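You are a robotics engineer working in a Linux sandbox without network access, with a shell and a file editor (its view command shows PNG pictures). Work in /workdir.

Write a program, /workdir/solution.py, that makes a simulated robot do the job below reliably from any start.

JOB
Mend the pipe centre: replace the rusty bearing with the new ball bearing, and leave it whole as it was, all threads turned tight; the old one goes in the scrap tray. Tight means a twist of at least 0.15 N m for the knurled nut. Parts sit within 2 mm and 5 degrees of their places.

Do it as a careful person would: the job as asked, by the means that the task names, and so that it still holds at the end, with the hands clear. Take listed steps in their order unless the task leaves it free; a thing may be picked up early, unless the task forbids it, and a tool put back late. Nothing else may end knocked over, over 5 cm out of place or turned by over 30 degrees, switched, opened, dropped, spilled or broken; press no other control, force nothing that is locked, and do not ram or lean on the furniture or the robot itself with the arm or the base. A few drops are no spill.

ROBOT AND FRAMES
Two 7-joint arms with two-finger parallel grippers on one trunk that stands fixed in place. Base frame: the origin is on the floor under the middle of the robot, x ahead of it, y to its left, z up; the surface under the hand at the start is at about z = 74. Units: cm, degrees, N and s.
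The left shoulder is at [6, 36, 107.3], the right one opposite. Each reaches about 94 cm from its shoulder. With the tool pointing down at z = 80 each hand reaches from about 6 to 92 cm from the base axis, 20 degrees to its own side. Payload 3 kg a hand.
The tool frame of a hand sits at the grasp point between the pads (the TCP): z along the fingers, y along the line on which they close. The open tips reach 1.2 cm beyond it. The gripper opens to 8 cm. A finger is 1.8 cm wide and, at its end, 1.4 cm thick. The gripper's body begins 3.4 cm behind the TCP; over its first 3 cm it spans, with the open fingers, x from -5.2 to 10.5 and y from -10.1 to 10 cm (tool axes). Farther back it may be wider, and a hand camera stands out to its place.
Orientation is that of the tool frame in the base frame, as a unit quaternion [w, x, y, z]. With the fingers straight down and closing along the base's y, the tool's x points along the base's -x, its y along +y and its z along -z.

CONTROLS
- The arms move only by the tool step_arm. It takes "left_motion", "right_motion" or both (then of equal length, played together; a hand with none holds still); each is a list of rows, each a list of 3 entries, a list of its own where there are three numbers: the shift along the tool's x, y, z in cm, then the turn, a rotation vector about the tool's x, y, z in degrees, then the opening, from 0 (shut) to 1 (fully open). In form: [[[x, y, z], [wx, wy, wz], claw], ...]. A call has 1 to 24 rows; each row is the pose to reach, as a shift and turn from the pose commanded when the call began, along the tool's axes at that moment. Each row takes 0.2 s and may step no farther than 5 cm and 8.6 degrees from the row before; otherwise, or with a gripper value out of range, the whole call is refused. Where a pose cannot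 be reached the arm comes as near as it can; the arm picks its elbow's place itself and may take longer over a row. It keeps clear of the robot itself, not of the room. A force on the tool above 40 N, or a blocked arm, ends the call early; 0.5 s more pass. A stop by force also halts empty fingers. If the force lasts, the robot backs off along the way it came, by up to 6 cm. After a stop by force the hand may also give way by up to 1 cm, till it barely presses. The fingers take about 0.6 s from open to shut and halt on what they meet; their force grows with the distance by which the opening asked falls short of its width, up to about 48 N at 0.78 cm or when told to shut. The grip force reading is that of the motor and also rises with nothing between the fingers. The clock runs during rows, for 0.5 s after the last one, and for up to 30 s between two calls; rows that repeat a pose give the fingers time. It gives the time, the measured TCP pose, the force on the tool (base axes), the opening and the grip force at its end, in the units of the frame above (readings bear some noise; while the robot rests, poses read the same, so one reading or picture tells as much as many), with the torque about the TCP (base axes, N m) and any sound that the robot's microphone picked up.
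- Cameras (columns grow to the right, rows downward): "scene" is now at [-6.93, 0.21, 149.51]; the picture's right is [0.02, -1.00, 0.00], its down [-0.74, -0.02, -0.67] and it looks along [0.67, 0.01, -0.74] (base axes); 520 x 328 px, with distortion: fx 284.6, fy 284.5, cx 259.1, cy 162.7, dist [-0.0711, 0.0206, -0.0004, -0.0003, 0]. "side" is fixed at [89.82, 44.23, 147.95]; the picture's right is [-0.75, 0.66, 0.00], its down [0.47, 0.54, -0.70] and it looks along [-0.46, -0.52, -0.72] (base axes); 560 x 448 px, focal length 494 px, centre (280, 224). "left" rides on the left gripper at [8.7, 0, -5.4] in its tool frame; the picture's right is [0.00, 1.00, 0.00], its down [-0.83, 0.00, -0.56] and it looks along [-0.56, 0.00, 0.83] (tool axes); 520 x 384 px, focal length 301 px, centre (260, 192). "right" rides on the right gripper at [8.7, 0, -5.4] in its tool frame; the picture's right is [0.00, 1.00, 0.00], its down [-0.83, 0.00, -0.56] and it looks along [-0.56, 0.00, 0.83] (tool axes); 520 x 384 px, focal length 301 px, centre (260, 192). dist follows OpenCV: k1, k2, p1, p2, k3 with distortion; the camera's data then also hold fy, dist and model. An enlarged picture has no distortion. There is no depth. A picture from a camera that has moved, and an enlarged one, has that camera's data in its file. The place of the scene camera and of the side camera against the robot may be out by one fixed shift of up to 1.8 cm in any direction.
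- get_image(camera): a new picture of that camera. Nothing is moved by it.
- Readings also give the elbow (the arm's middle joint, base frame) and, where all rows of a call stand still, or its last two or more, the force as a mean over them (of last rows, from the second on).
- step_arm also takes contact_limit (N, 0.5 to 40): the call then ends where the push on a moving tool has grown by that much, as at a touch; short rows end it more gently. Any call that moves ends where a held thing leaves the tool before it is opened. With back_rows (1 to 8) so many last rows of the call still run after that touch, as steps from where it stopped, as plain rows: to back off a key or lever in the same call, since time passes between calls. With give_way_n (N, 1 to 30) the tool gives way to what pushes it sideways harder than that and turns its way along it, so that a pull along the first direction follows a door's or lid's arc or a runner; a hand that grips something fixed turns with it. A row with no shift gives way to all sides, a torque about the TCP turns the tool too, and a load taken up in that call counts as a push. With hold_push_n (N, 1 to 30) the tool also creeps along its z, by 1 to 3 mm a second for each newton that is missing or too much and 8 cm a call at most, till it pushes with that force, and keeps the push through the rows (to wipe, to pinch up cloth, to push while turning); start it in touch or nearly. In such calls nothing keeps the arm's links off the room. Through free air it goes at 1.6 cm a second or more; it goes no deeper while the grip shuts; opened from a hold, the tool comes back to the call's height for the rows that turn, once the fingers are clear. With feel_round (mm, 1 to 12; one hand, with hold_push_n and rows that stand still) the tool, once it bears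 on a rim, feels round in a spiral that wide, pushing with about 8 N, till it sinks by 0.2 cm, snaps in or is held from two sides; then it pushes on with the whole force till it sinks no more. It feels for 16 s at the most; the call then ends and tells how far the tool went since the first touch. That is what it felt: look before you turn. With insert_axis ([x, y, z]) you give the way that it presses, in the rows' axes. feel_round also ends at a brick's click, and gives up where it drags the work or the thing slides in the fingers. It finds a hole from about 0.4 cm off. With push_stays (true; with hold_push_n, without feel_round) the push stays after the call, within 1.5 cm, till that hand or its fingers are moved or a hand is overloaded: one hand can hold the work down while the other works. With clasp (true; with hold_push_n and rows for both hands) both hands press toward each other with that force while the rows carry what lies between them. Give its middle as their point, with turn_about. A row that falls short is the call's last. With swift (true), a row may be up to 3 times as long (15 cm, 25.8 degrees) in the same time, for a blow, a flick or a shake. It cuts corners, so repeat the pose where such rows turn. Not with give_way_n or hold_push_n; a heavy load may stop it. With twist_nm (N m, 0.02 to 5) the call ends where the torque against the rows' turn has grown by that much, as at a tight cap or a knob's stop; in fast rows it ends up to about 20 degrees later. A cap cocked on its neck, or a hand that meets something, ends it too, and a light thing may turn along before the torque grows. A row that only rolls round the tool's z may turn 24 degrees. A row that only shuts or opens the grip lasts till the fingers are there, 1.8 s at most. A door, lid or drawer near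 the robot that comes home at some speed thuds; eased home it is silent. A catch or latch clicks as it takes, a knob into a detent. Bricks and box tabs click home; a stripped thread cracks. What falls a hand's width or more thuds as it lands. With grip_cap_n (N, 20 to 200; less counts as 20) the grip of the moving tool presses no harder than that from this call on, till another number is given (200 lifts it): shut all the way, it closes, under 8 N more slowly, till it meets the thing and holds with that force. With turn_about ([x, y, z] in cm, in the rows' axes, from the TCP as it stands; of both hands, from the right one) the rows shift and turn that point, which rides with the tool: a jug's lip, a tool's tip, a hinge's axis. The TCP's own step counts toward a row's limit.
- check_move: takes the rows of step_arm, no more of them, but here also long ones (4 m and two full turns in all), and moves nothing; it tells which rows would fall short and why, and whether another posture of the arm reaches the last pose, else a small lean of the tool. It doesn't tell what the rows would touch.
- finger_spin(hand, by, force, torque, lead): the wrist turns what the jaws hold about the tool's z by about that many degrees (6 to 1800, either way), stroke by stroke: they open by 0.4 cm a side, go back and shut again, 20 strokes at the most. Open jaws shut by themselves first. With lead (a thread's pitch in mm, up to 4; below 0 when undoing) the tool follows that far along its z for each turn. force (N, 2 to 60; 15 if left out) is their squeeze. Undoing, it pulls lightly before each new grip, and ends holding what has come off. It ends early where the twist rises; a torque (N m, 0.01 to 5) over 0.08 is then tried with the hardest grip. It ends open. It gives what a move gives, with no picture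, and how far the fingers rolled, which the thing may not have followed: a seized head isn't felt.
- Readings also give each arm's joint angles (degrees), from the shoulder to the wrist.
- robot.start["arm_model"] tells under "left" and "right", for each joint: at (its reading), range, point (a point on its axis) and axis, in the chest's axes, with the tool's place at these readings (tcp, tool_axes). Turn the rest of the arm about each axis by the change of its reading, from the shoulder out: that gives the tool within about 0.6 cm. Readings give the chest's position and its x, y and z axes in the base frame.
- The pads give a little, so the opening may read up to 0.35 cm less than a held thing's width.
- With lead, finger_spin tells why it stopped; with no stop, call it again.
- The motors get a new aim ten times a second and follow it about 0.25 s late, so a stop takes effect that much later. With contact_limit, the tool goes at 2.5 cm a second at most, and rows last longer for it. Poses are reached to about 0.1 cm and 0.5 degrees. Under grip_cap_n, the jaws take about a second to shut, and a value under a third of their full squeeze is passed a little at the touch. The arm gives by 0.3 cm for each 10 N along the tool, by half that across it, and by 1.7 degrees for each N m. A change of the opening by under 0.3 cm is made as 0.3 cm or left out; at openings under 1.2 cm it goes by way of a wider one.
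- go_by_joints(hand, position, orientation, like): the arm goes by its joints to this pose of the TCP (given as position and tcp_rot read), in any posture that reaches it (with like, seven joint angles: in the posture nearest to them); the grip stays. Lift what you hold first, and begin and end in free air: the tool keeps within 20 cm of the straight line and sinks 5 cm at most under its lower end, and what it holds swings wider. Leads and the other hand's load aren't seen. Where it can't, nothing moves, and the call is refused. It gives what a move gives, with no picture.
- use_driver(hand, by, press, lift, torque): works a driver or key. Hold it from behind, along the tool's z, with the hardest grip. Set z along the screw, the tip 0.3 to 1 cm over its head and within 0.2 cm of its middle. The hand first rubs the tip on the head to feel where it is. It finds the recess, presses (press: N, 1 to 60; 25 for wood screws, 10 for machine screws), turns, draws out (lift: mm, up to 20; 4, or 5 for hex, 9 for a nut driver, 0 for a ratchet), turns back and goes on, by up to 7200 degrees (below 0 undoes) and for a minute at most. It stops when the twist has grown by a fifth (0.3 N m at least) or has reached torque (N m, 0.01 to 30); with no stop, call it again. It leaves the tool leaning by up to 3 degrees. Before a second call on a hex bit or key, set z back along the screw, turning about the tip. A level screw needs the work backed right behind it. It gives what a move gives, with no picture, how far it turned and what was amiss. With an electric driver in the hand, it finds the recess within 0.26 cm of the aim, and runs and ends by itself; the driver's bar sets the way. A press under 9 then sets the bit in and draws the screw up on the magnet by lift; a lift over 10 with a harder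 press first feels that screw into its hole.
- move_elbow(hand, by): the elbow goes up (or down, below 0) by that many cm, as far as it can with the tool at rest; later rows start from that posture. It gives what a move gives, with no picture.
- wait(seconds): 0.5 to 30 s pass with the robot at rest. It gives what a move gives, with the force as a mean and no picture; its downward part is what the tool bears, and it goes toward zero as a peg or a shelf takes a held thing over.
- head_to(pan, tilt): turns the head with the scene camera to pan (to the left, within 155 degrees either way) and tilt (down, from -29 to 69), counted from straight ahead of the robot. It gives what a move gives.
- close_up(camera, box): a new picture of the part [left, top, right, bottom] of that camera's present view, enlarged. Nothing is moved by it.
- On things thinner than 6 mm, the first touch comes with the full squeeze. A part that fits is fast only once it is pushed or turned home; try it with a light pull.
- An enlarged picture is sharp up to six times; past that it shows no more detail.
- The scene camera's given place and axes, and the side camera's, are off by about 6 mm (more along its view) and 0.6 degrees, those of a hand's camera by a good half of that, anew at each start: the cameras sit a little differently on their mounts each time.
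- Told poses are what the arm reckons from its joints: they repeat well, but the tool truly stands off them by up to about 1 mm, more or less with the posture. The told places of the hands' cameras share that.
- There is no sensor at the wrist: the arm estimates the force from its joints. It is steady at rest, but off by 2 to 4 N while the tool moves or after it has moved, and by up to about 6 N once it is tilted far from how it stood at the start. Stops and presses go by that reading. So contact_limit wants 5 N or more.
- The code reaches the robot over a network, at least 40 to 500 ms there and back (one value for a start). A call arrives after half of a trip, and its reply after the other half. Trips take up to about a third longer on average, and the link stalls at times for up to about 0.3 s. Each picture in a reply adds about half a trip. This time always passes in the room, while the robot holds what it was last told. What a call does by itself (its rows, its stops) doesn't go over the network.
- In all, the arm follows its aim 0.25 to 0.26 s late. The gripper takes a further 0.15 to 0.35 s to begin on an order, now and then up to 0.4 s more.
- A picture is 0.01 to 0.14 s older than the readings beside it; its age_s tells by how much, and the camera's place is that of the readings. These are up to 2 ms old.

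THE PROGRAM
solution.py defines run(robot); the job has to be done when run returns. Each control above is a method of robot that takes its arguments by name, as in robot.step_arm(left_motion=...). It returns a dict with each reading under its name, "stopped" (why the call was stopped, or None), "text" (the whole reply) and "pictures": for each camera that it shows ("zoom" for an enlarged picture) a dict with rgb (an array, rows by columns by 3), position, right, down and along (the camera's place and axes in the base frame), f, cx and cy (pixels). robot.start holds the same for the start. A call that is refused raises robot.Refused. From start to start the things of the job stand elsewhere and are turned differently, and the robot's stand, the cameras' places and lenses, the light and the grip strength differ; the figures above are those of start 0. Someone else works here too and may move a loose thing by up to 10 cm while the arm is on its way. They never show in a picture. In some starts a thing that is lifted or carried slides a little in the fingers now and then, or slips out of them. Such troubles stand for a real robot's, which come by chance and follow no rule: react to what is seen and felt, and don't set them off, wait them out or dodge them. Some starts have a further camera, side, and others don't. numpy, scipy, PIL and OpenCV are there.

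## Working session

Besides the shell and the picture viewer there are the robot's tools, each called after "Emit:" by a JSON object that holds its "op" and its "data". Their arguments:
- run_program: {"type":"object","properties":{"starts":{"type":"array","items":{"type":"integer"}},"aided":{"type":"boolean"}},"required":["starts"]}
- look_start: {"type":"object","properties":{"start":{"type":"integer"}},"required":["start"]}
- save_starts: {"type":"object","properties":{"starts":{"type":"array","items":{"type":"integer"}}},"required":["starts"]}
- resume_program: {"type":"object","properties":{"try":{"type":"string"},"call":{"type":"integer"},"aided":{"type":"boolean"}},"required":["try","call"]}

Start 0 reads:
clock: 0.0
left_position: [49.49, 15.46, 109.84]
left_tcp_rot: [0.0, 0.001, 1.0, 0.0]
left_wrist_force: [0.0, 0.0, 0.0]
left_wrist_torque: [0.0, 0.0, 0.0]
left_gripper_width: 7.99
left_grasp_force: 0.0
left_joint angles: [18.3, -12.7, 6.6, 128.6, 1.6, 64.0, 23.9]
left_elbow: [6.7, 34.8, 139.91]
right_position: [50.49, -27.49, 109.99]
right_tcp_rot: [0.0, 0.0, 1.0, 0.0]
right_wrist_force: [0.0, 0.0, 0.0]
right_wrist_torque: [0.0, 0.0, 0.0]
right_gripper_width: 7.99
right_grasp_force: 0.0
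right_joint angles: [5.7, -17.6, 4.8, 133.2, 1.6, 64.3, 9.6]
right_elbow: [4.22, -35.5, 139.9]
chest position: [-0.01, -0.01, 107.3]
chest axes: [[1.0, -0.0004, 0.0], [0.0004, 1.0, 0.0], [0.0, 0.0, 1.0]]
head pan, tilt: [1.2, 48.0]
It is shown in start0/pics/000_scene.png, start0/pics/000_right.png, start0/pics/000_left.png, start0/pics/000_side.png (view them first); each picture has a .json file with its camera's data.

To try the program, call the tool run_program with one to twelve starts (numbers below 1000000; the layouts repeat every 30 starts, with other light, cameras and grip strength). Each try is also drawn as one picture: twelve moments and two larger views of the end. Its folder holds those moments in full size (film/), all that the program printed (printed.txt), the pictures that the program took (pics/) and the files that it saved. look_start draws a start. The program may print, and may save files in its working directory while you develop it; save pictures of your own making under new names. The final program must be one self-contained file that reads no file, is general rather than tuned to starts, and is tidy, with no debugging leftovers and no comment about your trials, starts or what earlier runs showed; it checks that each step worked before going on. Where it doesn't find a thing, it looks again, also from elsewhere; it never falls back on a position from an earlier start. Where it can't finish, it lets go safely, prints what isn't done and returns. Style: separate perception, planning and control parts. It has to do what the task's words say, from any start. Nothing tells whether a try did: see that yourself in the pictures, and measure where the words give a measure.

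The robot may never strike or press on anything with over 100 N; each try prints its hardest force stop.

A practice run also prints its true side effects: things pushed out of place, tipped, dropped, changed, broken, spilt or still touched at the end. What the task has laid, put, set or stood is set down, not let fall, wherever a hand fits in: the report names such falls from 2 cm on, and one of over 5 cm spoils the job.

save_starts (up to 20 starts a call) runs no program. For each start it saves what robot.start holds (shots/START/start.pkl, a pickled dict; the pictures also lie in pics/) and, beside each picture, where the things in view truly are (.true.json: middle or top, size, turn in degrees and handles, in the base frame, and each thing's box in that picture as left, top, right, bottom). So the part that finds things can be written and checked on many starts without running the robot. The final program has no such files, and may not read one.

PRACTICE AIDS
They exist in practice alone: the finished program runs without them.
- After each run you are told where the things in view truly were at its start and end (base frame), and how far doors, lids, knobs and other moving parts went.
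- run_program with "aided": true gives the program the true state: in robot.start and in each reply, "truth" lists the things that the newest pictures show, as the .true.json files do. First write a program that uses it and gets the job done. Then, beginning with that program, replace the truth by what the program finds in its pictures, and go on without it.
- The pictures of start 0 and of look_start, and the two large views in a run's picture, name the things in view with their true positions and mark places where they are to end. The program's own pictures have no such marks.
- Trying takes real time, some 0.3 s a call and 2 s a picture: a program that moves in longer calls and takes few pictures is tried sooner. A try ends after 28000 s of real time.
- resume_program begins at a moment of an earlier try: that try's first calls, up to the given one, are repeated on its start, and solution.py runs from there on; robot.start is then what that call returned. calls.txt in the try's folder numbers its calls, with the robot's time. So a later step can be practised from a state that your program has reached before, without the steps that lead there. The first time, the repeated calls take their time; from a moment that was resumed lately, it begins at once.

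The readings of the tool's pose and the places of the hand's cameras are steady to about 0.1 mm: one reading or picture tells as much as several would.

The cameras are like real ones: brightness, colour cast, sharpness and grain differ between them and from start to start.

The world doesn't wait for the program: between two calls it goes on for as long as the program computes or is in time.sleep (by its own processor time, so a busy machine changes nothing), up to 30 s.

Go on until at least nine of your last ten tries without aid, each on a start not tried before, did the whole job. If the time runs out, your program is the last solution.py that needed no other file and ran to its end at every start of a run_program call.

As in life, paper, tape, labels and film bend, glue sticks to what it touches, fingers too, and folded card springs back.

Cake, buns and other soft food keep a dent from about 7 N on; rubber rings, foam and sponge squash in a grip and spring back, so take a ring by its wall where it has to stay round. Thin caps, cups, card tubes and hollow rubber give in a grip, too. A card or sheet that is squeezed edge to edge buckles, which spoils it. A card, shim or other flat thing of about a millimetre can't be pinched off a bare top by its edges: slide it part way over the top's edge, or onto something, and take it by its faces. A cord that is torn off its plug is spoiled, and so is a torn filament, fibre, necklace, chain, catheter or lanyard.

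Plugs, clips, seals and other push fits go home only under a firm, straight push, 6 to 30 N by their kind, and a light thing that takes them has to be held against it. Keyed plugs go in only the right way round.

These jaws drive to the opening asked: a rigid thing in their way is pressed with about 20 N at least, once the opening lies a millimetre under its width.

```bash
cd /workdir; ls -laR . | head -60; cat start0/pics/*.json; nproc; free -g; python3 -c "import cv2, numpy, scipy; print(cv2.__version__, numpy.__version__, scipy.__version__)"
```

```text
.:
total 16
drwxr-xr-x  4 agent agent 4096 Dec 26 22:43 .
drwxr-xr-x 22 root  root  4096 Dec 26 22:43 ..
drwxr-xr-x  2 agent agent 4096 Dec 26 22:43 pics
drwxr-xr-x  3 agent agent 4096 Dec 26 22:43 start0

./pics:
total 8
drwxr-xr-x 2 agent agent 4096 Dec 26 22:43 .
drwxr-xr-x 4 agent agent 4096 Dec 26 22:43 ..

./start0:
total 12
drwxr-xr-x 3 agent agent 4096 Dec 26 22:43 .
drwxr-xr-x 4 agent agent 4096 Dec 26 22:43 ..
drwxr-xr-x 2 agent agent 4096 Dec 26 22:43 pics

./start0/pics:
total 1056
drwxr-xr-x 2 agent agent   4096 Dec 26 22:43 .
drwxr-xr-x 3 agent agent   4096 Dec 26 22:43 ..
-rw-r--r-- 1 agent agent    190 Jan  1  1970 000_left.json
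-rw-r--r-- 1 agent agent 225376 Jan  1  1970 000_left.png
-rw-r--r-- 1 agent agent    190 Jan  1  1970 000_right.json
-rw-r--r-- 1 agent agent 229789 Jan  1  1970 000_right.png
-rw-r--r-- 1 agent agent    274 Jan  1  1970 000_scene.json
-rw-r--r-- 1 agent agent 214658 Jan  1  1970 000_scene.png
-rw-r--r-- 1 agent agent    196 Jan  1  1970 000_side.json
-rw-r--r-- 1 agent agent 376798 Jan  1  1970 000_side.png
{"position": [40.74, 15.45, 115.27], "right": [0.0001, 1.0, 0.0006], "down": [0.8265, -0.0004, 0.563], "along": [0.563, 0.0004, -0.8265], "f": 301.1, "cx": 260.0, "cy": 192.0, "age_s": 0.03}{"position": [41.82, -27.43, 115.4], "right": [0.0, 1.0, 0.0006], "down": [0.8267, -0.0004, 0.5626], "along": [0.5626, 0.0005, -0.8268], "f": 301.1, "cx": 260.0, "cy": 192.0, "age_s": 0.046}{"position": [-6.93, 0.21, 149.51], "right": [0.0211, -0.9998, 0.0], "down": [-0.7429, -0.0156, -0.6692], "along": [0.6691, 0.0141, -0.743], "f": 284.6, "cx": 259.1, "cy": 162.7, "fy": 284.5, "dist": [-0.0711, 0.0206, -0.0004, -0.0003, 0], "model": "radial", "age_s": 0.053}{"position": [89.82, 44.23, 147.95], "right": [-0.7535, 0.6575, 0.0], "down": [0.4718, 0.5406, -0.6965], "along": [-0.4579, -0.5248, -0.7176], "f": 494.4, "cx": 280.0, "cy": 224.0, "age_s": 0.021}2
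               total        used        free      shared  buff/cache   available
Mem:               3           0           3           0           0           3
Swap:              0           0           0
4.12.0 2.3.5 1.16.1
```

View /workdir/start0/pics/000_scene.png

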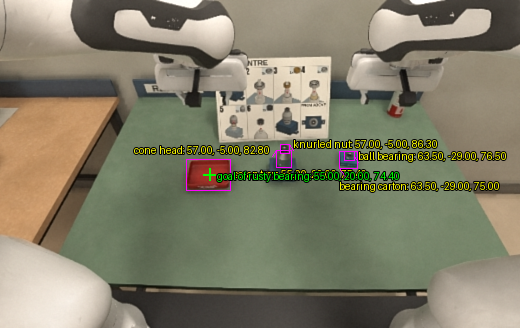

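View /workdir/start0/pics/000_right.png

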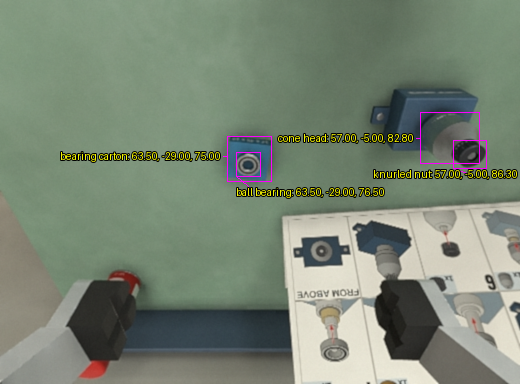

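View /workdir/start0/pics/000_left.png

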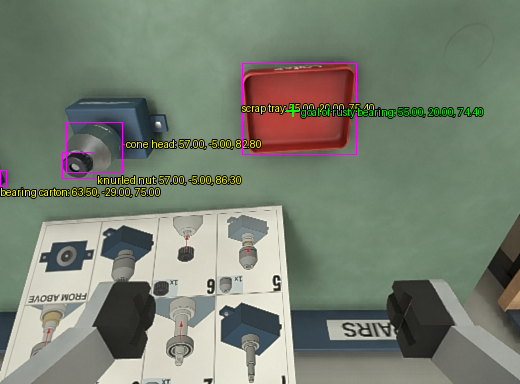

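View /workdir/start0/pics/000_side.png

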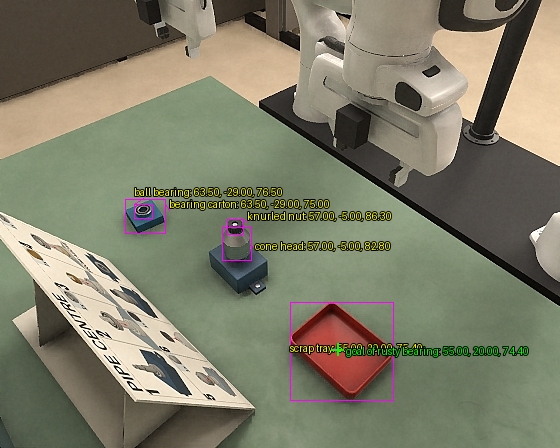

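```bash
cd /workdir; cat > solution.py <<'EOF'
import numpy as np, pickle
from PIL import Image
def run(robot):
    s = robot.start
    print(s.keys())
    print(s['text'])
    print(s['arm_model'])
    print(s.get('truth'))
    def sv(r, n):
        Image.fromarray(r['pictures']['zoom']['rgb']).save(n+'.png')
    r = robot.close_up(camera='scene', box=[210,50,340,150]); sv(r,'board')
    print(r.keys(), r['text'], {k:(v if k!='rgb' else v.shape) for k,v in r['pictures']['zoom'].items()})
    r = robot.close_up(camera='scene', box=[215,60,280,105]); sv(r,'b1')
    r = robot.close_up(camera='scene', box=[270,60,335,105]); sv(r,'b2')
    r = robot.close_up(camera='scene', box=[215,100,280,145]); sv(r,'b3')
    r = robot.close_up(camera='scene', box=[270,100,335,145]); sv(r,'b4')
    r = robot.close_up(camera='scene', box=[250,135,320,185]); sv(r,'pc')
    r = robot.close_up(camera='right', box=[360,75,500,180]); sv(r,'pc_r')
    r = robot.close_up(camera='right', box=[205,125,295,192]); sv(r,'bb_r')
    r = robot.close_up(camera='side', box=[190,205,290,305]); sv(r,'pc_s')
EOF
```

```text
(no output)
```

Emit:
{"op": "run_program", "data": {"starts": [0], "aided": true}}

```text
start 0: the program ran to its end; ended at 7 s after 9 calls; force stops 0; side effects: none; picture: runs/001_start0/film.png
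truly, at the start (base frame, cm): ball bearing middle [63.5, -29.0, 76.5], turned -91.0 degrees; cone head middle [57.0, -5.0, 82.8], turned -90.0 degrees; knurled nut middle [57.0, -5.0, 86.3], turned -90.0 degrees; scrap top [55.0, 20.0, 74.4], turned -87.0 degrees; scrap tray middle [55.0, 20.0, 75.4], turned -87.0 degrees; bearing carton middle [63.5, -29.0, 75.0], turned -97.0 degrees
truly, at the end (base frame, cm): ball bearing middle [63.5, -29.0, 76.5], turned -91.0 degrees; cone head middle [57.0, -5.0, 82.8], turned -90.0 degrees; knurled nut middle [57.0, -5.0, 86.3], turned -90.0 degrees; scrap top [55.0, 20.0, 74.4], turned -87.0 degrees; scrap tray middle [55.0, 20.0, 75.4], turned -87.0 degrees; bearing carton middle [63.5, -29.0, 75.0], turned -97.0 degrees
'range': [[-164.0, 164.0], [-99.0, 99.0], [-164.0, 164.0], [6.0, 174.0], [-164.0, 164.0], [-33.0, 179.0], [-209.0, 119.0]], 'point': [[6.0, 36.0, 0.0], [6.0, 36.0, 0.0], [-0.6, 38.18, 30.83], [6.7, 34.78, 32.63], [41.45, 19.07, 23.24], [41.45, 19.07, 23.24], [49.49, 15.49, 12.54]], 'axis': [[0.0, 0.0, -1.0], [0.3136, 0.9495, 0.0], [0.2088, -0.069, -0.9755], [0.4174, 0.9084, 0.0251], [-0.8216, 0.3654, 0.4377], [0.4064, 0.9137, 0.0001], [-0.0002, 0.0, 1.0]], 'slides': [False, False, False, False, False, False, False], 'tcp': [49.5, 15.49, 2.54], 'tool_axes': [[-1.0, 0.0007, -0.0002], [0.0007, 1.0, 0.0], [0.0002, 0.0, -1.0]]}, 'right': {'at': [5.68, -17.59, 4.79, 133.25, 1.6, 64.3, 9.56], 'range': [[-164.0, 164.0], [-99.0, 99.0], [-164.0, 164.0], [6.0, 174.0], [-164.0, 164.0], [-33.0, 179.0], [-209.0, 119.0]], 'point': [[6.0, -36.0, 0.0], [6.0, -36.0, 0.0], [-3.5, -36.94, 30.12], [4.23, -35.48, 32.61], [41.84, -28.92, 23.38], [41.84, -28.92, 23.38], [50.51, -27.47, 12.68]], 'axis': [[0.0, 0.0, 1.0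], [-0.0989, 0.9951, 0.0], [-0.3008, -0.0299, 0.9532], [-0.1778, 0.9837, -0.0252], [0.8886, 0.1494, -0.4337], [-0.1659, 0.9861, -0.0001], [0.0, -0.0002, -1.0]], 'slides': [False, False, False, False, False, False, False], 'tcp': [50.51, -27.47, 2.68], 'tool_axes': [[-1.0, 0.0002, 0.0], [0.0002, 1.0, -0.0002], [0.0, -0.0002, -1.0]]}}
[{'name': 'ball bearing', 'centre': [63.5, -29.0, 76.5], 'size': [3.5, 3.5, 1.0], 'yaw': -91.0, 'tilt': 0, 'foot_top_z': [76.0, 77.0]}, {'name': 'cone head', 'centre': [57.0, -5.0, 82.8], 'size': [5.0, 5.0, 5.3], 'yaw': -90.0, 'tilt': 0, 'foot_top_z': [80.2, 85.5]}, {'name': 'knurled nut', 'centre': [57.0, -5.0, 86.3], 'size': [2.6, 2.6, 1.4], 'yaw': -90.0, 'tilt': 0, 'foot_top_z': [85.6, 87.0]}, {'name': 'scrap', 'top': [55.0, 20.0, 74.4], 'size': [13.4, 10.4], 'yaw': -87.0}, {'name': 'scrap tray', 'centre': [55.0, 20.0, 75.4], 'size': [14.0, 11.0, 2.8], 'yaw': -87.0, 'tilt': 0, 'foot_top_z': [74.0, 76.8]}, {'name': 'bearing carton', 'centre': [63.5, -29.0, 75.0], 'size': [6.0, 6.0, 2.0], 'yaw': -97.0, 'tilt': 0, 'foot_top_z': [74.0, 76.0]}]
dict_keys(['stopped', 'text', '3.21 times; it has an f, cx and cy of its own', 'truth', 'pictures']) 3.21 times; it has an f, cx and cy of its own {'position': array([ -6.93,   0.2 , 149.51]), 'right': array([ 0.0215, -0.9998,  0.    ]), 'down': array([-0.7429, -0.016 , -0.6692]), 'along': array([ 0.6691,  0.0144, -0.743 ]), 'f': 914.9, 'cx': 207.6, 'cy': 368.2, 'age_s': 0.023, 'rgb': (327, 520, 3)}
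```

Emit:
{"op": "save_starts", "data": {"starts": [0,1,2,3,4,5,6,7,8,9,10,11,12,13,14]}}

```text
shots/0: start.pkl, pics/000_scene.true.json, pics/000_right.true.json, pics/000_left.true.json, pics/000_side.true.json
shots/1: start.pkl, pics/000_scene.true.json, pics/000_right.true.json, pics/000_left.true.json, pics/000_side.true.json
shots/2: start.pkl, pics/000_scene.true.json, pics/000_right.true.json, pics/000_left.true.json, pics/000_side.true.json
shots/3: start.pkl, pics/000_scene.true.json, pics/000_right.true.json, pics/000_left.true.json, pics/000_side.true.json
shots/4: start.pkl, pics/000_scene.true.json, pics/000_right.true.json, pics/000_left.true.json, pics/000_side.true.json
shots/5: start.pkl, pics/000_scene.true.json, pics/000_right.true.json, pics/000_left.true.json, pics/000_side.true.json
shots/6: start.pkl, pics/000_scene.true.json, pics/000_right.true.json, pics/000_left.true.json, pics/000_side.true.json
shots/7: start.pkl, pics/000_scene.true.json, pics/000_right.true.json, pics/000_left.true.json, pics/000_side.true.json
shots/8: start.pkl, pics/000_scene.true.json, pics/000_right.true.json, pics/000_left.true.json, pics/000_side.true.json
shots/9: start.pkl, pics/000_scene.true.json, pics/000_right.true.json, pics/000_left.true.json, pics/000_side.true.json
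shots/10: start.pkl, pics/000_scene.true.json, pics/000_right.true.json, pics/000_left.true.json, pics/000_side.true.json
shots/11: start.pkl, pics/000_scene.true.json, pics/000_right.true.json, pics/000_left.true.json, pics/000_side.true.json
shots/12: start.pkl, pics/000_scene.true.json, pics/000_right.true.json, pics/000_left.true.json, pics/000_side.true.json
shots/13: start.pkl, pics/000_scene.true.json, pics/000_right.true.json, pics/000_left.true.json, pics/000_side.true.json
shots/14: start.pkl, pics/000_scene.true.json, pics/000_right.true.json, pics/000_left.true.json, pics/000_side.true.json
```

```bash
cd /workdir; ls -R runs/001_start0 | head -60; cat runs/001_start0/printed.txt | head -60 | cut -c1-600; cat runs/001_start0/calls.txt; cat shots/0/pics/000_scene.true.json
```

```text
runs/001_start0:
b1.png
b2.png
b3.png
b4.png
bb_r.png
board.png
calls.txt
film
film.png
pc.png
pc_r.png
pc_s.png
pics
printed.txt
solution.py

runs/001_start0/film:
00_0s.png
01_0s.png
02_0s.png
03_5s.png
04_5s.png
05_5s.png
06_5s.png
07_5s.png
08_5s.png
09_7s.png
10_7s.png
11_7s.png

runs/001_start0/pics:
000_left.json
000_left.png
000_right.json
000_right.png
000_scene.json
000_scene.png
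000_side.json
000_side.png
001_zoom.json
001_zoom.png
002_zoom.json
002_zoom.png
003_zoom.json
003_zoom.png
004_zoom.json
004_zoom.png
005_zoom.json
005_zoom.png
006_zoom.json
006_zoom.png
007_zoom.json
007_zoom.png
009_zoom.json
009_zoom.png
010_zoom.json
010_zoom.png
dict_keys(['stopped', 'text', 'clock', 'left_position', 'left_tcp_rot', 'left_wrist_force', 'left_wrist_torque', 'left_gripper_width', 'left_grasp_force', 'left_joint angles', 'left_elbow', 'right_position', 'right_tcp_rot', 'right_wrist_force', 'right_wrist_torque', 'right_gripper_width', 'right_grasp_force', 'right_joint angles', 'right_elbow', 'chest position', 'chest axes', 'head pan, tilt', 'truth', 'pictures', 'arm_model'])
clock: 0.0
left_position: [49.49, 15.46, 109.84]
left_tcp_rot: [0.0, 0.001, 1.0, 0.0]
left_wrist_force: [0.0, 0.0, 0.0]
left_wrist_torque: [0.0, 0.0, 0.0]
left_gripper_width: 7.99
left_grasp_force: 0.0
left_joint angles: [18.3, -12.7, 6.6, 128.6, 1.6, 64.0, 23.9]
left_elbow: [6.7, 34.8, 139.91]
right_position: [50.49, -27.49, 109.99]
right_tcp_rot: [0.0, 0.0, 1.0, 0.0]
right_wrist_force: [0.0, 0.0, 0.0]
right_wrist_torque: [0.0, 0.0, 0.0]
right_gripper_width: 7.99
right_grasp_force: 0.0
right_joint angles: [5.7, -17.6, 4.8, 133.2, 1.6, 64.3, 9.6]
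right_elbow: [4.22, -35.5, 139.9]
chest position: [-0.01, -0.01, 107.3]
chest axes: [[1.0, -0.0004, 0.0], [0.0004, 1.0, 0.0], [0.0, 0.0, 1.0]]
head pan, tilt: [1.2, 48.0]
{'left': {'at': [18.28, -12.7, 6.56, 128.59, 1.6, 64.03, 23.94], 'range': [[-164.0, 164.0], [-99.0, 99.0], [-164.0, 164.0], [6.0, 174.0], [-164.0, 164.0], [-33.0, 179.0], [-209.0, 119.0]], 'point': [[6.0, 36.0, 0.0], [6.0, 36.0, 0.0], [-0.6, 38.18, 30.83], [6.7, 34.78, 32.63], [41.45, 19.07, 23.24], [41.45, 19.07, 23.24], [49.49, 15.49, 12.54]], 'axis': [[0.0, 0.0, -1.0], [0.3136, 0.9495, 0.0], [0.2088, -0.069, -0.9755], [0.4174, 0.9084, 0.0251], [-0.8216, 0.3654, 0.4377], [0.4064, 0.9137, 0.0001], [-0.0002, 0.0, 1.0]], 'slides': [False, False, False, False, False, False, False], 'tcp': [49.5,
[{'name': 'ball bearing', 'centre': [63.5, -29.0, 76.5], 'size': [3.5, 3.5, 1.0], 'yaw': -91.0, 'tilt': 0, 'foot_top_z': [76.0, 77.0]}, {'name': 'cone head', 'centre': [57.0, -5.0, 82.8], 'size': [5.0, 5.0, 5.3], 'yaw': -90.0, 'tilt': 0, 'foot_top_z': [80.2, 85.5]}, {'name': 'knurled nut', 'centre': [57.0, -5.0, 86.3], 'size': [2.6, 2.6, 1.4], 'yaw': -90.0, 'tilt': 0, 'foot_top_z': [85.6, 87.0]}, {'name': 'scrap', 'top': [55.0, 20.0, 74.4], 'size': [13.4, 10.4], 'yaw': -87.0}, {'name': 'scrap tray', 'centre': [55.0, 20.0, 75.4], 'size': [14.0, 11.0, 2.8], 'yaw': -87.0, 'tilt': 0, 'foot_top_z':
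dict_keys(['stopped', 'text', '3.21 times; it has an f, cx and cy of its own', 'truth', 'pictures']) 3.21 times; it has an f, cx and cy of its own {'position': array([ -6.93,   0.2 , 149.51]), 'right': array([ 0.0215, -0.9998,  0.    ]), 'down': array([-0.7429, -0.016 , -0.6692]), 'along': array([ 0.6691,  0.0144, -0.743 ]), 'f': 914.9, 'cx': 207.6, 'cy': 368.2, 'age_s': 0.023, 'rgb': (327, 520, 3)}
1 0.3 s close_up
2 1.1 s close_up
3 1.8 s close_up
4 2.6 s close_up
5 3.4 s close_up
6 4.2 s close_up
7 5.0 s close_up
8 5.8 s close_up
9 6.7 s close_up
{"time_s": 0.0, "things": [{"name": "ball bearing", "centre": [63.5, -29.0, 76.5], "size": [3.5, 3.5, 1.0], "yaw": -91.0, "tilt": 0, "foot_top_z": [76.0, 77.0], "box": [344, 151, 354, 160]}, {"name": "cone head", "centre": [57.0, -5.0, 82.8], "size": [5.0, 5.0, 5.3], "yaw": -90.0, "tilt": 0, "foot_top_z": [80.2, 85.5], "box": [276, 150, 291, 167]}, {"name": "knurled nut", "centre": [57.0, -5.0, 86.3], "size": [2.6, 2.6, 1.4], "yaw": -90.0, "tilt": 0, "foot_top_z": [85.6, 87.0], "box": [280, 144, 289, 153]}, {"name": "scrap", "top": [55.0, 20.0, 74.4], "size": [13.4, 10.4], "yaw": -87.0}, {"name": "scrap tray", "centre": [55.0, 20.0, 75.4], "size": [14.0, 11.0, 2.8], "yaw": -87.0, "tilt": 0, "foot_top_z": [74.0, 76.8], "box": [186, 159, 230, 190]}, {"name": "bearing carton", "centre": [63.5, -29.0, 75.0], "size": [6.0, 6.0, 2.0], "yaw": -97.0, "tilt": 0, "foot_top_z": [74.0, 76.0], "box": [339, 151, 357, 168]}]}
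```

```bash
cd /workdir; cat > mont.py <<'EOF'
import sys, cv2, numpy as np
def mont(files, out, cols=2, scale=1.0, label=True):
    ims=[cv2.imread(f) if isinstance(f,str) else f for f in files]
    ims=[cv2.resize(i,None,fx=scale,fy=scale,interpolation=cv2.INTER_CUBIC if scale>1 else cv2.INTER_AREA) for i in ims]
    h=max(i.shape[0] for i in ims); w=max(i.shape[1] for i in ims)
    rows=(len(ims)+cols-1)//cols
    M=np.zeros((rows*h,cols*w,3),np.uint8)
    for k,i in enumerate(ims):
        i=i.copy()
        if label and isinstance(files[k],str): cv2.putText(i,files[k][-32:],(3,12),0,0.4,(0,255,255),1)
        M[k//cols*h:k//cols*h+i.shape[0],k%cols*w:k%cols*w+i.shape[1]]=i
    cv2.imwrite(out,M)
if __name__=='__main__':
    mont(sys.argv[4:],sys.argv[1],int(sys.argv[2]),float(sys.argv[3]))
EOF
cd runs/001_start0; python3 ../../mont.py /tmp/m.png 2 1.3 b1.png b2.png b3.png b4.png;  python3 ../../mont.py /tmp/m2.png 2 1 pc.png pc_r.png pc_s.png bb_r.png
```

```text
(no output)
```

View /tmp/m.png

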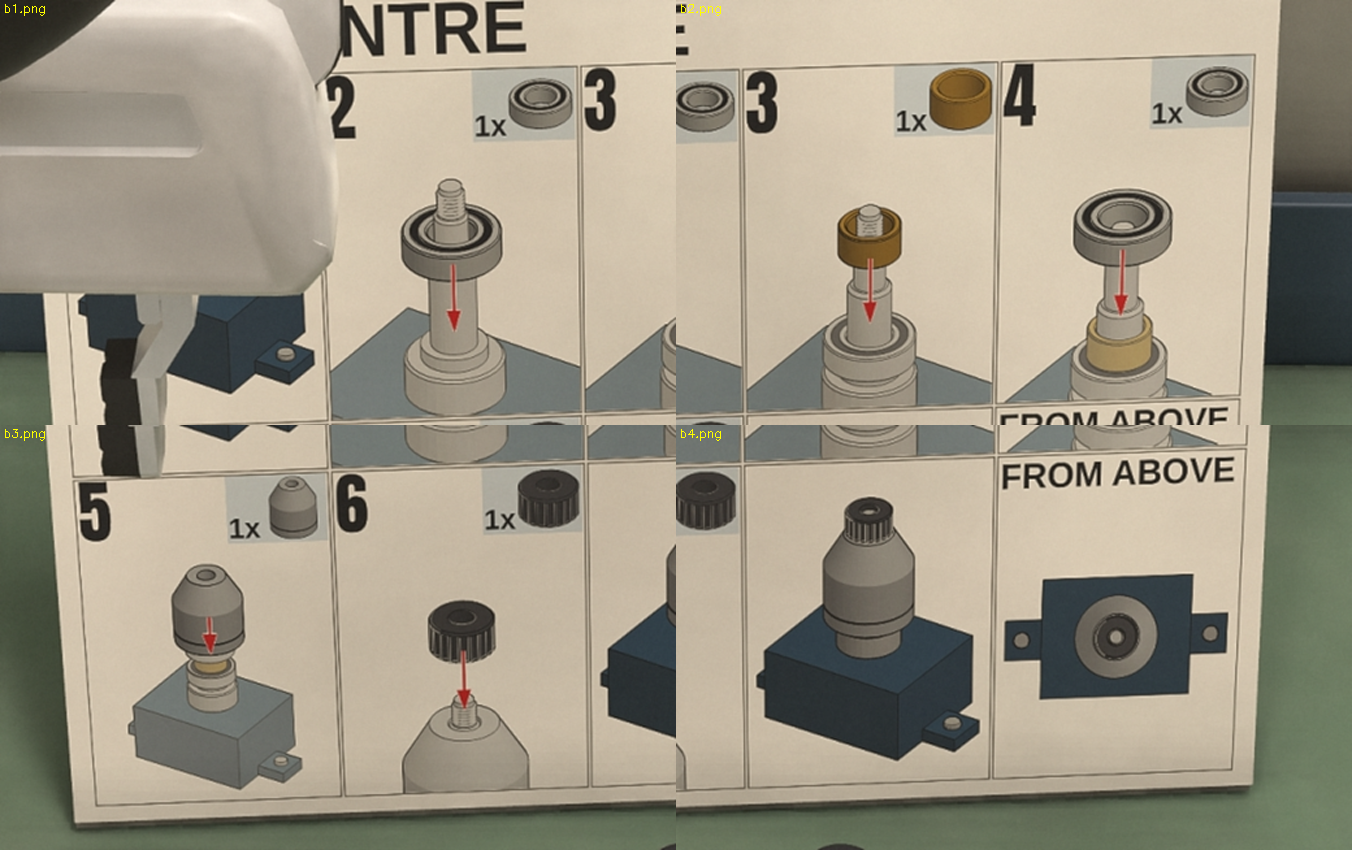

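View /tmp/m2.png

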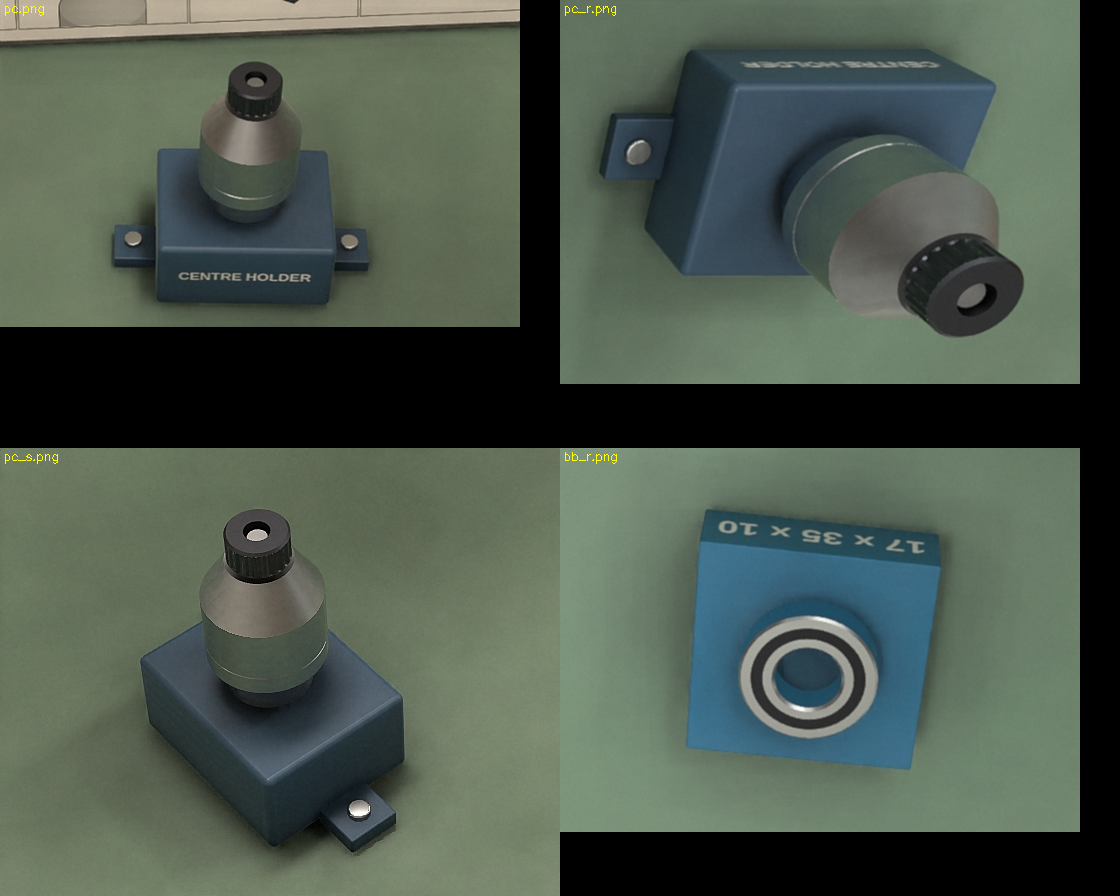

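```bash
cd /workdir; python3 - <<'EOF'
import pickle, json, glob, os
for s in range(15):
    d=pickle.load(open(f'shots/{s}/start.pkl','rb'))
    th={}
    for f in glob.glob(f'shots/{s}/pics/*.true.json'):
        for t in json.load(open(f))['things']: th[t['name']]=t
    print(s, list(d['pictures']), d['left_position'], d['right_position'], d['head pan, tilt'], d['chest position'], d['chest axes'][0], d['pictures']['scene']['f'], d['pictures']['left']['f'])
    print('    ', [(n, t.get('centre',t.get('top')), t['size'], t['yaw']) for n,t in sorted(th.items()) if n!='scrap'])
EOF
python3 mont.py /tmp/m.png 3 1 $(for i in 0 1 2 3 4 5 6 7 8 9 10 11 12 13 14; do echo shots/$i/pics/000_scene.png; done)
```

```text
0 ['scene', 'right', 'left', 'side'] [49.49, 15.46, 109.84] [50.49, -27.49, 109.99] [1.2, 48.0] [-0.01, -0.01, 107.3] [1.0, -0.0004, 0.0] 284.6 301.1
     [('ball bearing', [63.5, -29.0, 76.5], [3.5, 3.5, 1.0], -91.0), ('bearing carton', [63.5, -29.0, 75.0], [6.0, 6.0, 2.0], -97.0), ('cone head', [57.0, -5.0, 82.8], [5.0, 5.0, 5.3], -90.0), ('knurled nut', [57.0, -5.0, 86.3], [2.6, 2.6, 1.4], -90.0), ('scrap tray', [55.0, 20.0, 75.4], [14.0, 11.0, 2.8], -87.0)]
1 ['scene', 'right', 'left', 'side'] [50.98, 26.56, 114.23] [49.02, -20.41, 113.92] [11.1, 48.7] [-0.0, 0.01, 107.31] [1.0, -0.0004, 0.0] 255.9 301.1
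     [('ball bearing', [55.2, -10.2, 76.5], [3.5, 3.5, 1.0], -79.0), ('bearing carton', [55.2, -10.2, 75.0], [6.0, 6.0, 2.0], -85.0), ('cone head', [62.0, 0.0, 82.8], [5.0, 5.0, 5.3], -90.0), ('knurled nut', [62.0, 0.0, 86.3], [2.6, 2.6, 1.4], -90.0), ('scrap tray', [60.0, 25.0, 75.4], [14.0, 11.0, 2.8], -87.0)]
2 ['scene', 'right', 'left', 'side'] [55.56, 29.71, 107.67] [40.55, -6.33, 110.23] [11.4, 49.5] [-0.01, -0.01, 107.3] [1.0, 0.0, 0.0] 275.9 301.1
     [('ball bearing', [43.5, -4.4, 76.5], [3.5, 3.5, 1.0], -90.0), ('bearing carton', [43.5, -4.4, 75.0], [6.0, 6.0, 2.0], -96.0), ('cone head', [57.0, 5.0, 82.8], [5.0, 5.0, 5.3], -90.0), ('knurled nut', [57.0, 5.0, 86.3], [2.6, 2.6, 1.4], -90.0), ('leaflet', [78.8, 12.8, 87.3], [42.0, 19.3, 26.5], -92.0), ('scrap tray', [55.0, 30.0, 75.4], [14.0, 11.0, 2.8], -87.0)]
3 ['scene', 'right', 'left', 'side'] [53.75, 28.07, 109.79] [58.5, -20.91, 111.61] [8.1, 47.2] [0.0, 0.01, 107.3] [1.0, -0.0004, 0.0] 253.4 301.1
     [('ball bearing', [58.8, -15.4, 76.5], [3.5, 3.5, 1.0], -69.0), ('bearing carton', [58.8, -15.4, 75.0], [6.0, 6.0, 2.0], -75.0), ('cone head', [57.0, 5.0, 82.8], [5.0, 5.0, 5.3], -90.0), ('knurled nut', [57.0, 5.0, 86.3], [2.6, 2.6, 1.4], -90.0), ('leaflet', [86.4, 12.9, 87.3], [42.0, 19.3, 26.5], -76.0), ('scrap tray', [55.0, 30.0, 75.4], [14.0, 11.0, 2.8], -87.0)]
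4 ['scene', 'right', 'left', 'side'] [53.26, 14.77, 108.3] [57.94, -21.35, 108.43] [-3.0, 48.4] [0.0, 0.01, 107.3] [1.0, -0.0004, 0.0] 244.1 301.1
     [('ball bearing', [57.8, -17.8, 76.5], [3.5, 3.5, 1.0], -73.0), ('bearing carton', [57.8, -17.8, 75.0], [6.0, 6.0, 2.0], -79.0), ('cone head', [57.0, -5.0, 82.8], [5.0, 5.0, 5.3], -90.0), ('knurled nut', [57.0, -5.0, 86.3], [2.6, 2.6, 1.4], -90.0), ('leaflet', [78.4, -15.6, 87.3], [42.0, 19.3, 26.5], -78.0), ('scrap tray', [55.0, 20.0, 75.4], [14.0, 11.0, 2.8], -87.0)]
5 ['scene', 'right', 'left', 'side'] [67.94, 12.6, 106.98] [55.62, -38.37, 111.82] [-6.3, 48.9] [0.01, -0.01, 107.29] [1.0, 0.0, 0.0] 255.2 301.1
     [('ball bearing', [55.9, -24.7, 76.5], [3.5, 3.5, 1.0], -123.0), ('bearing carton', [55.9, -24.7, 75.0], [6.0, 6.0, 2.0], -129.0), ('cone head', [57.0, -10.0, 82.8], [5.0, 5.0, 5.3], -90.0), ('knurled nut', [57.0, -10.0, 86.3], [2.6, 2.6, 1.4], -90.0), ('leaflet', [84.3, -6.3, 87.3], [42.0, 19.3, 26.5], -97.0), ('scrap tray', [55.0, 15.0, 75.4], [14.0, 11.0, 2.8], -87.0)]
6 ['scene', 'right', 'left', 'side'] [57.29, 33.64, 109.05] [56.5, -23.19, 112.06] [11.4, 46.3] [0.01, 0.0, 107.3] [1.0, 0.0, 0.0] 243.1 301.1
     [('ball bearing', [58.6, -14.1, 76.5], [3.5, 3.5, 1.0], -102.0), ('bearing carton', [58.6, -14.1, 75.0], [6.0, 6.0, 2.0], -108.0), ('cone head', [62.0, 5.0, 82.8], [5.0, 5.0, 5.3], -90.0), ('knurled nut', [62.0, 5.0, 86.3], [2.6, 2.6, 1.4], -90.0), ('scrap tray', [60.0, 30.0, 75.4], [14.0, 11.0, 2.8], -87.0)]
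7 ['scene', 'right', 'left', 'side'] [61.36, 32.75, 115.39] [63.69, -25.62, 105.85] [-0.9, 46.6] [0.0, 0.0, 107.3] [1.0, -0.0004, 0.0] 259.4 301.1
     [('ball bearing', [60.6, -20.9, 76.5], [3.5, 3.5, 1.0], -102.0), ('bearing carton', [60.6, -20.9, 75.0], [6.0, 6.0, 2.0], -108.0), ('cone head', [62.0, 0.0, 82.8], [5.0, 5.0, 5.3], -90.0), ('knurled nut', [62.0, 0.0, 86.3], [2.6, 2.6, 1.4], -90.0), ('leaflet', [91.0, 1.7, 87.3], [42.0, 19.3, 26.5], -81.0), ('lid', [97.0, -50.0, 89.3], [6.6, 6.6, 4.6], -90.0), ('scrap tray', [60.0, 25.0, 75.4], [14.0, 11.0, 2.8], -87.0)]
8 ['scene', 'right', 'left', 'side'] [53.03, 26.09, 115.03] [61.48, -12.64, 115.24] [19.5, 53.5] [0.01, -0.01, 107.29] [1.0, -0.0004, 0.0] 290.9 301.1
     [('ball bearing', [58.7, -14.2, 76.5], [3.5, 3.5, 1.0], -107.0), ('bearing carton', [58.7, -14.2, 75.0], [6.0, 6.0, 2.0], -113.0), ('cone head', [57.0, 5.0, 82.8], [5.0, 5.0, 5.3], -90.0), ('knurled nut', [57.0, 5.0, 86.3], [2.6, 2.6, 1.4], -90.0), ('leaflet', [83.4, -8.0, 87.3], [42.0, 19.3, 26.5], -99.0), ('scrap tray', [55.0, 30.0, 75.4], [14.0, 11.0, 2.8], -87.0)]
9 ['scene', 'right', 'left', 'side'] [57.12, 21.74, 111.0] [55.81, -25.1, 109.93] [-3.8, 49.5] [-0.02, -0.0, 107.31] [1.0, -0.0004, 0.0] 252.4 301.1
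     [('ball bearing', [41.5, -21.1, 76.5], [3.5, 3.5, 1.0], -69.0), ('bearing carton', [41.5, -21.1, 75.0], [6.0, 6.0, 2.0], -75.0), ('cone head', [57.0, -5.0, 82.8], [5.0, 5.0, 5.3], -90.0), ('knurled nut', [57.0, -5.0, 86.3], [2.6, 2.6, 1.4], -90.0), ('leaflet', [81.9, 7.1, 87.3], [42.0, 19.3, 26.5], -102.0), ('scrap tray', [55.0, 20.0, 75.4], [14.0, 11.0, 2.8], -87.0)]
10 ['scene', 'right', 'left', 'side'] [48.26, 25.65, 109.85] [65.26, -21.21, 110.76] [3.4, 49.2] [0.01, -0.03, 107.31] [1.0, -0.0004, 0.0] 285.7 301.1
     [('ball bearing', [45.2, -22.4, 76.5], [3.5, 3.5, 1.0], -122.0), ('bearing carton', [45.2, -22.4, 75.0], [6.0, 6.0, 2.0], -128.0), ('cone head', [57.0, 0.0, 82.8], [5.0, 5.0, 5.3], -90.0), ('knurled nut', [57.0, 0.0, 86.3], [2.6, 2.6, 1.4], -90.0), ('leaflet', [76.9, -9.7, 87.3], [42.0, 19.3, 26.5], -78.0), ('lid', [92.0, -50.0, 89.3], [6.6, 6.6, 4.6], -90.0), ('scrap tray', [55.0, 25.0, 75.4], [14.0, 11.0, 2.8], -87.0)]
11 ['scene', 'right', 'left', 'side'] [52.5, 14.92, 104.98] [47.24, -20.68, 113.45] [-2.8, 46.6] [-0.0, -0.02, 107.3] [1.0, 0.0, 0.0] 287.5 301.1
     [('ball bearing', [59.5, -28.0, 76.5], [3.5, 3.5, 1.0], -126.0), ('bearing carton', [59.5, -28.0, 75.0], [6.0, 6.0, 2.0], -132.0), ('cone head', [62.0, -5.0, 82.8], [5.0, 5.0, 5.3], -90.0), ('knurled nut', [62.0, -5.0, 86.3], [2.6, 2.6, 1.4], -90.0), ('scrap tray', [60.0, 20.0, 75.4], [14.0, 11.0, 2.8], -87.0)]
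12 ['scene', 'right', 'left', 'side'] [52.4, 14.56, 107.42] [57.85, -32.47, 104.93] [-3.7, 46.9] [-0.01, 0.0, 107.31] [1.0, 0.0, 0.0] 264.4 301.1
     [('ball bearing', [71.1, -20.8, 76.5], [3.5, 3.5, 1.0], -114.0), ('bearing carton', [71.1, -20.8, 75.0], [6.0, 6.0, 2.0], -120.0), ('cone head', [62.0, -10.0, 82.8], [5.0, 5.0, 5.3], -90.0), ('knurled nut', [62.0, -10.0, 86.3], [2.6, 2.6, 1.4], -90.0), ('scrap tray', [60.0, 15.0, 75.4], [14.0, 11.0, 2.8], -87.0)]
13 ['scene', 'right', 'left', 'side'] [56.71, 22.02, 112.37] [62.03, -31.4, 107.42] [-3.3, 42.8] [-0.01, -0.02, 107.31] [1.0, 0.0, 0.0] 231.5 301.1
     [('ball bearing', [74.4, -29.0, 76.5], [3.5, 3.5, 1.0], -98.0), ('bearing carton', [74.4, -29.0, 75.0], [6.0, 6.0, 2.0], -104.0), ('cone head', [72.0, -5.0, 82.8], [5.0, 5.0, 5.3], -90.0), ('knurled nut', [72.0, -5.0, 86.3], [2.6, 2.6, 1.4], -90.0), ('scrap tray', [70.0, 20.0, 75.4], [14.0, 11.0, 2.8], -87.0)]
14 ['scene', 'right', 'left', 'side'] [63.88, 14.39, 112.5] [50.07, -27.68, 112.94] [-2.2, 48.7] [-0.01, 0.0, 107.29] [1.0, 0.0, 0.0] 278.1 301.1
     [('ball bearing', [44.2, -20.4, 76.5], [3.5, 3.5, 1.0], -88.0), ('bearing carton', [44.2, -20.4, 75.0], [6.0, 6.0, 2.0], -94.0), ('cone head', [57.0, -10.0, 82.8], [5.0, 5.0, 5.3], -90.0), ('knurled nut', [57.0, -10.0, 86.3], [2.6, 2.6, 1.4], -90.0), ('leaflet', [87.1, -5.4, 87.3], [42.0, 19.3, 26.5], -93.0), ('scrap tray', [55.0, 15.0, 75.4], [14.0, 11.0, 2.8], -87.0)]
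```

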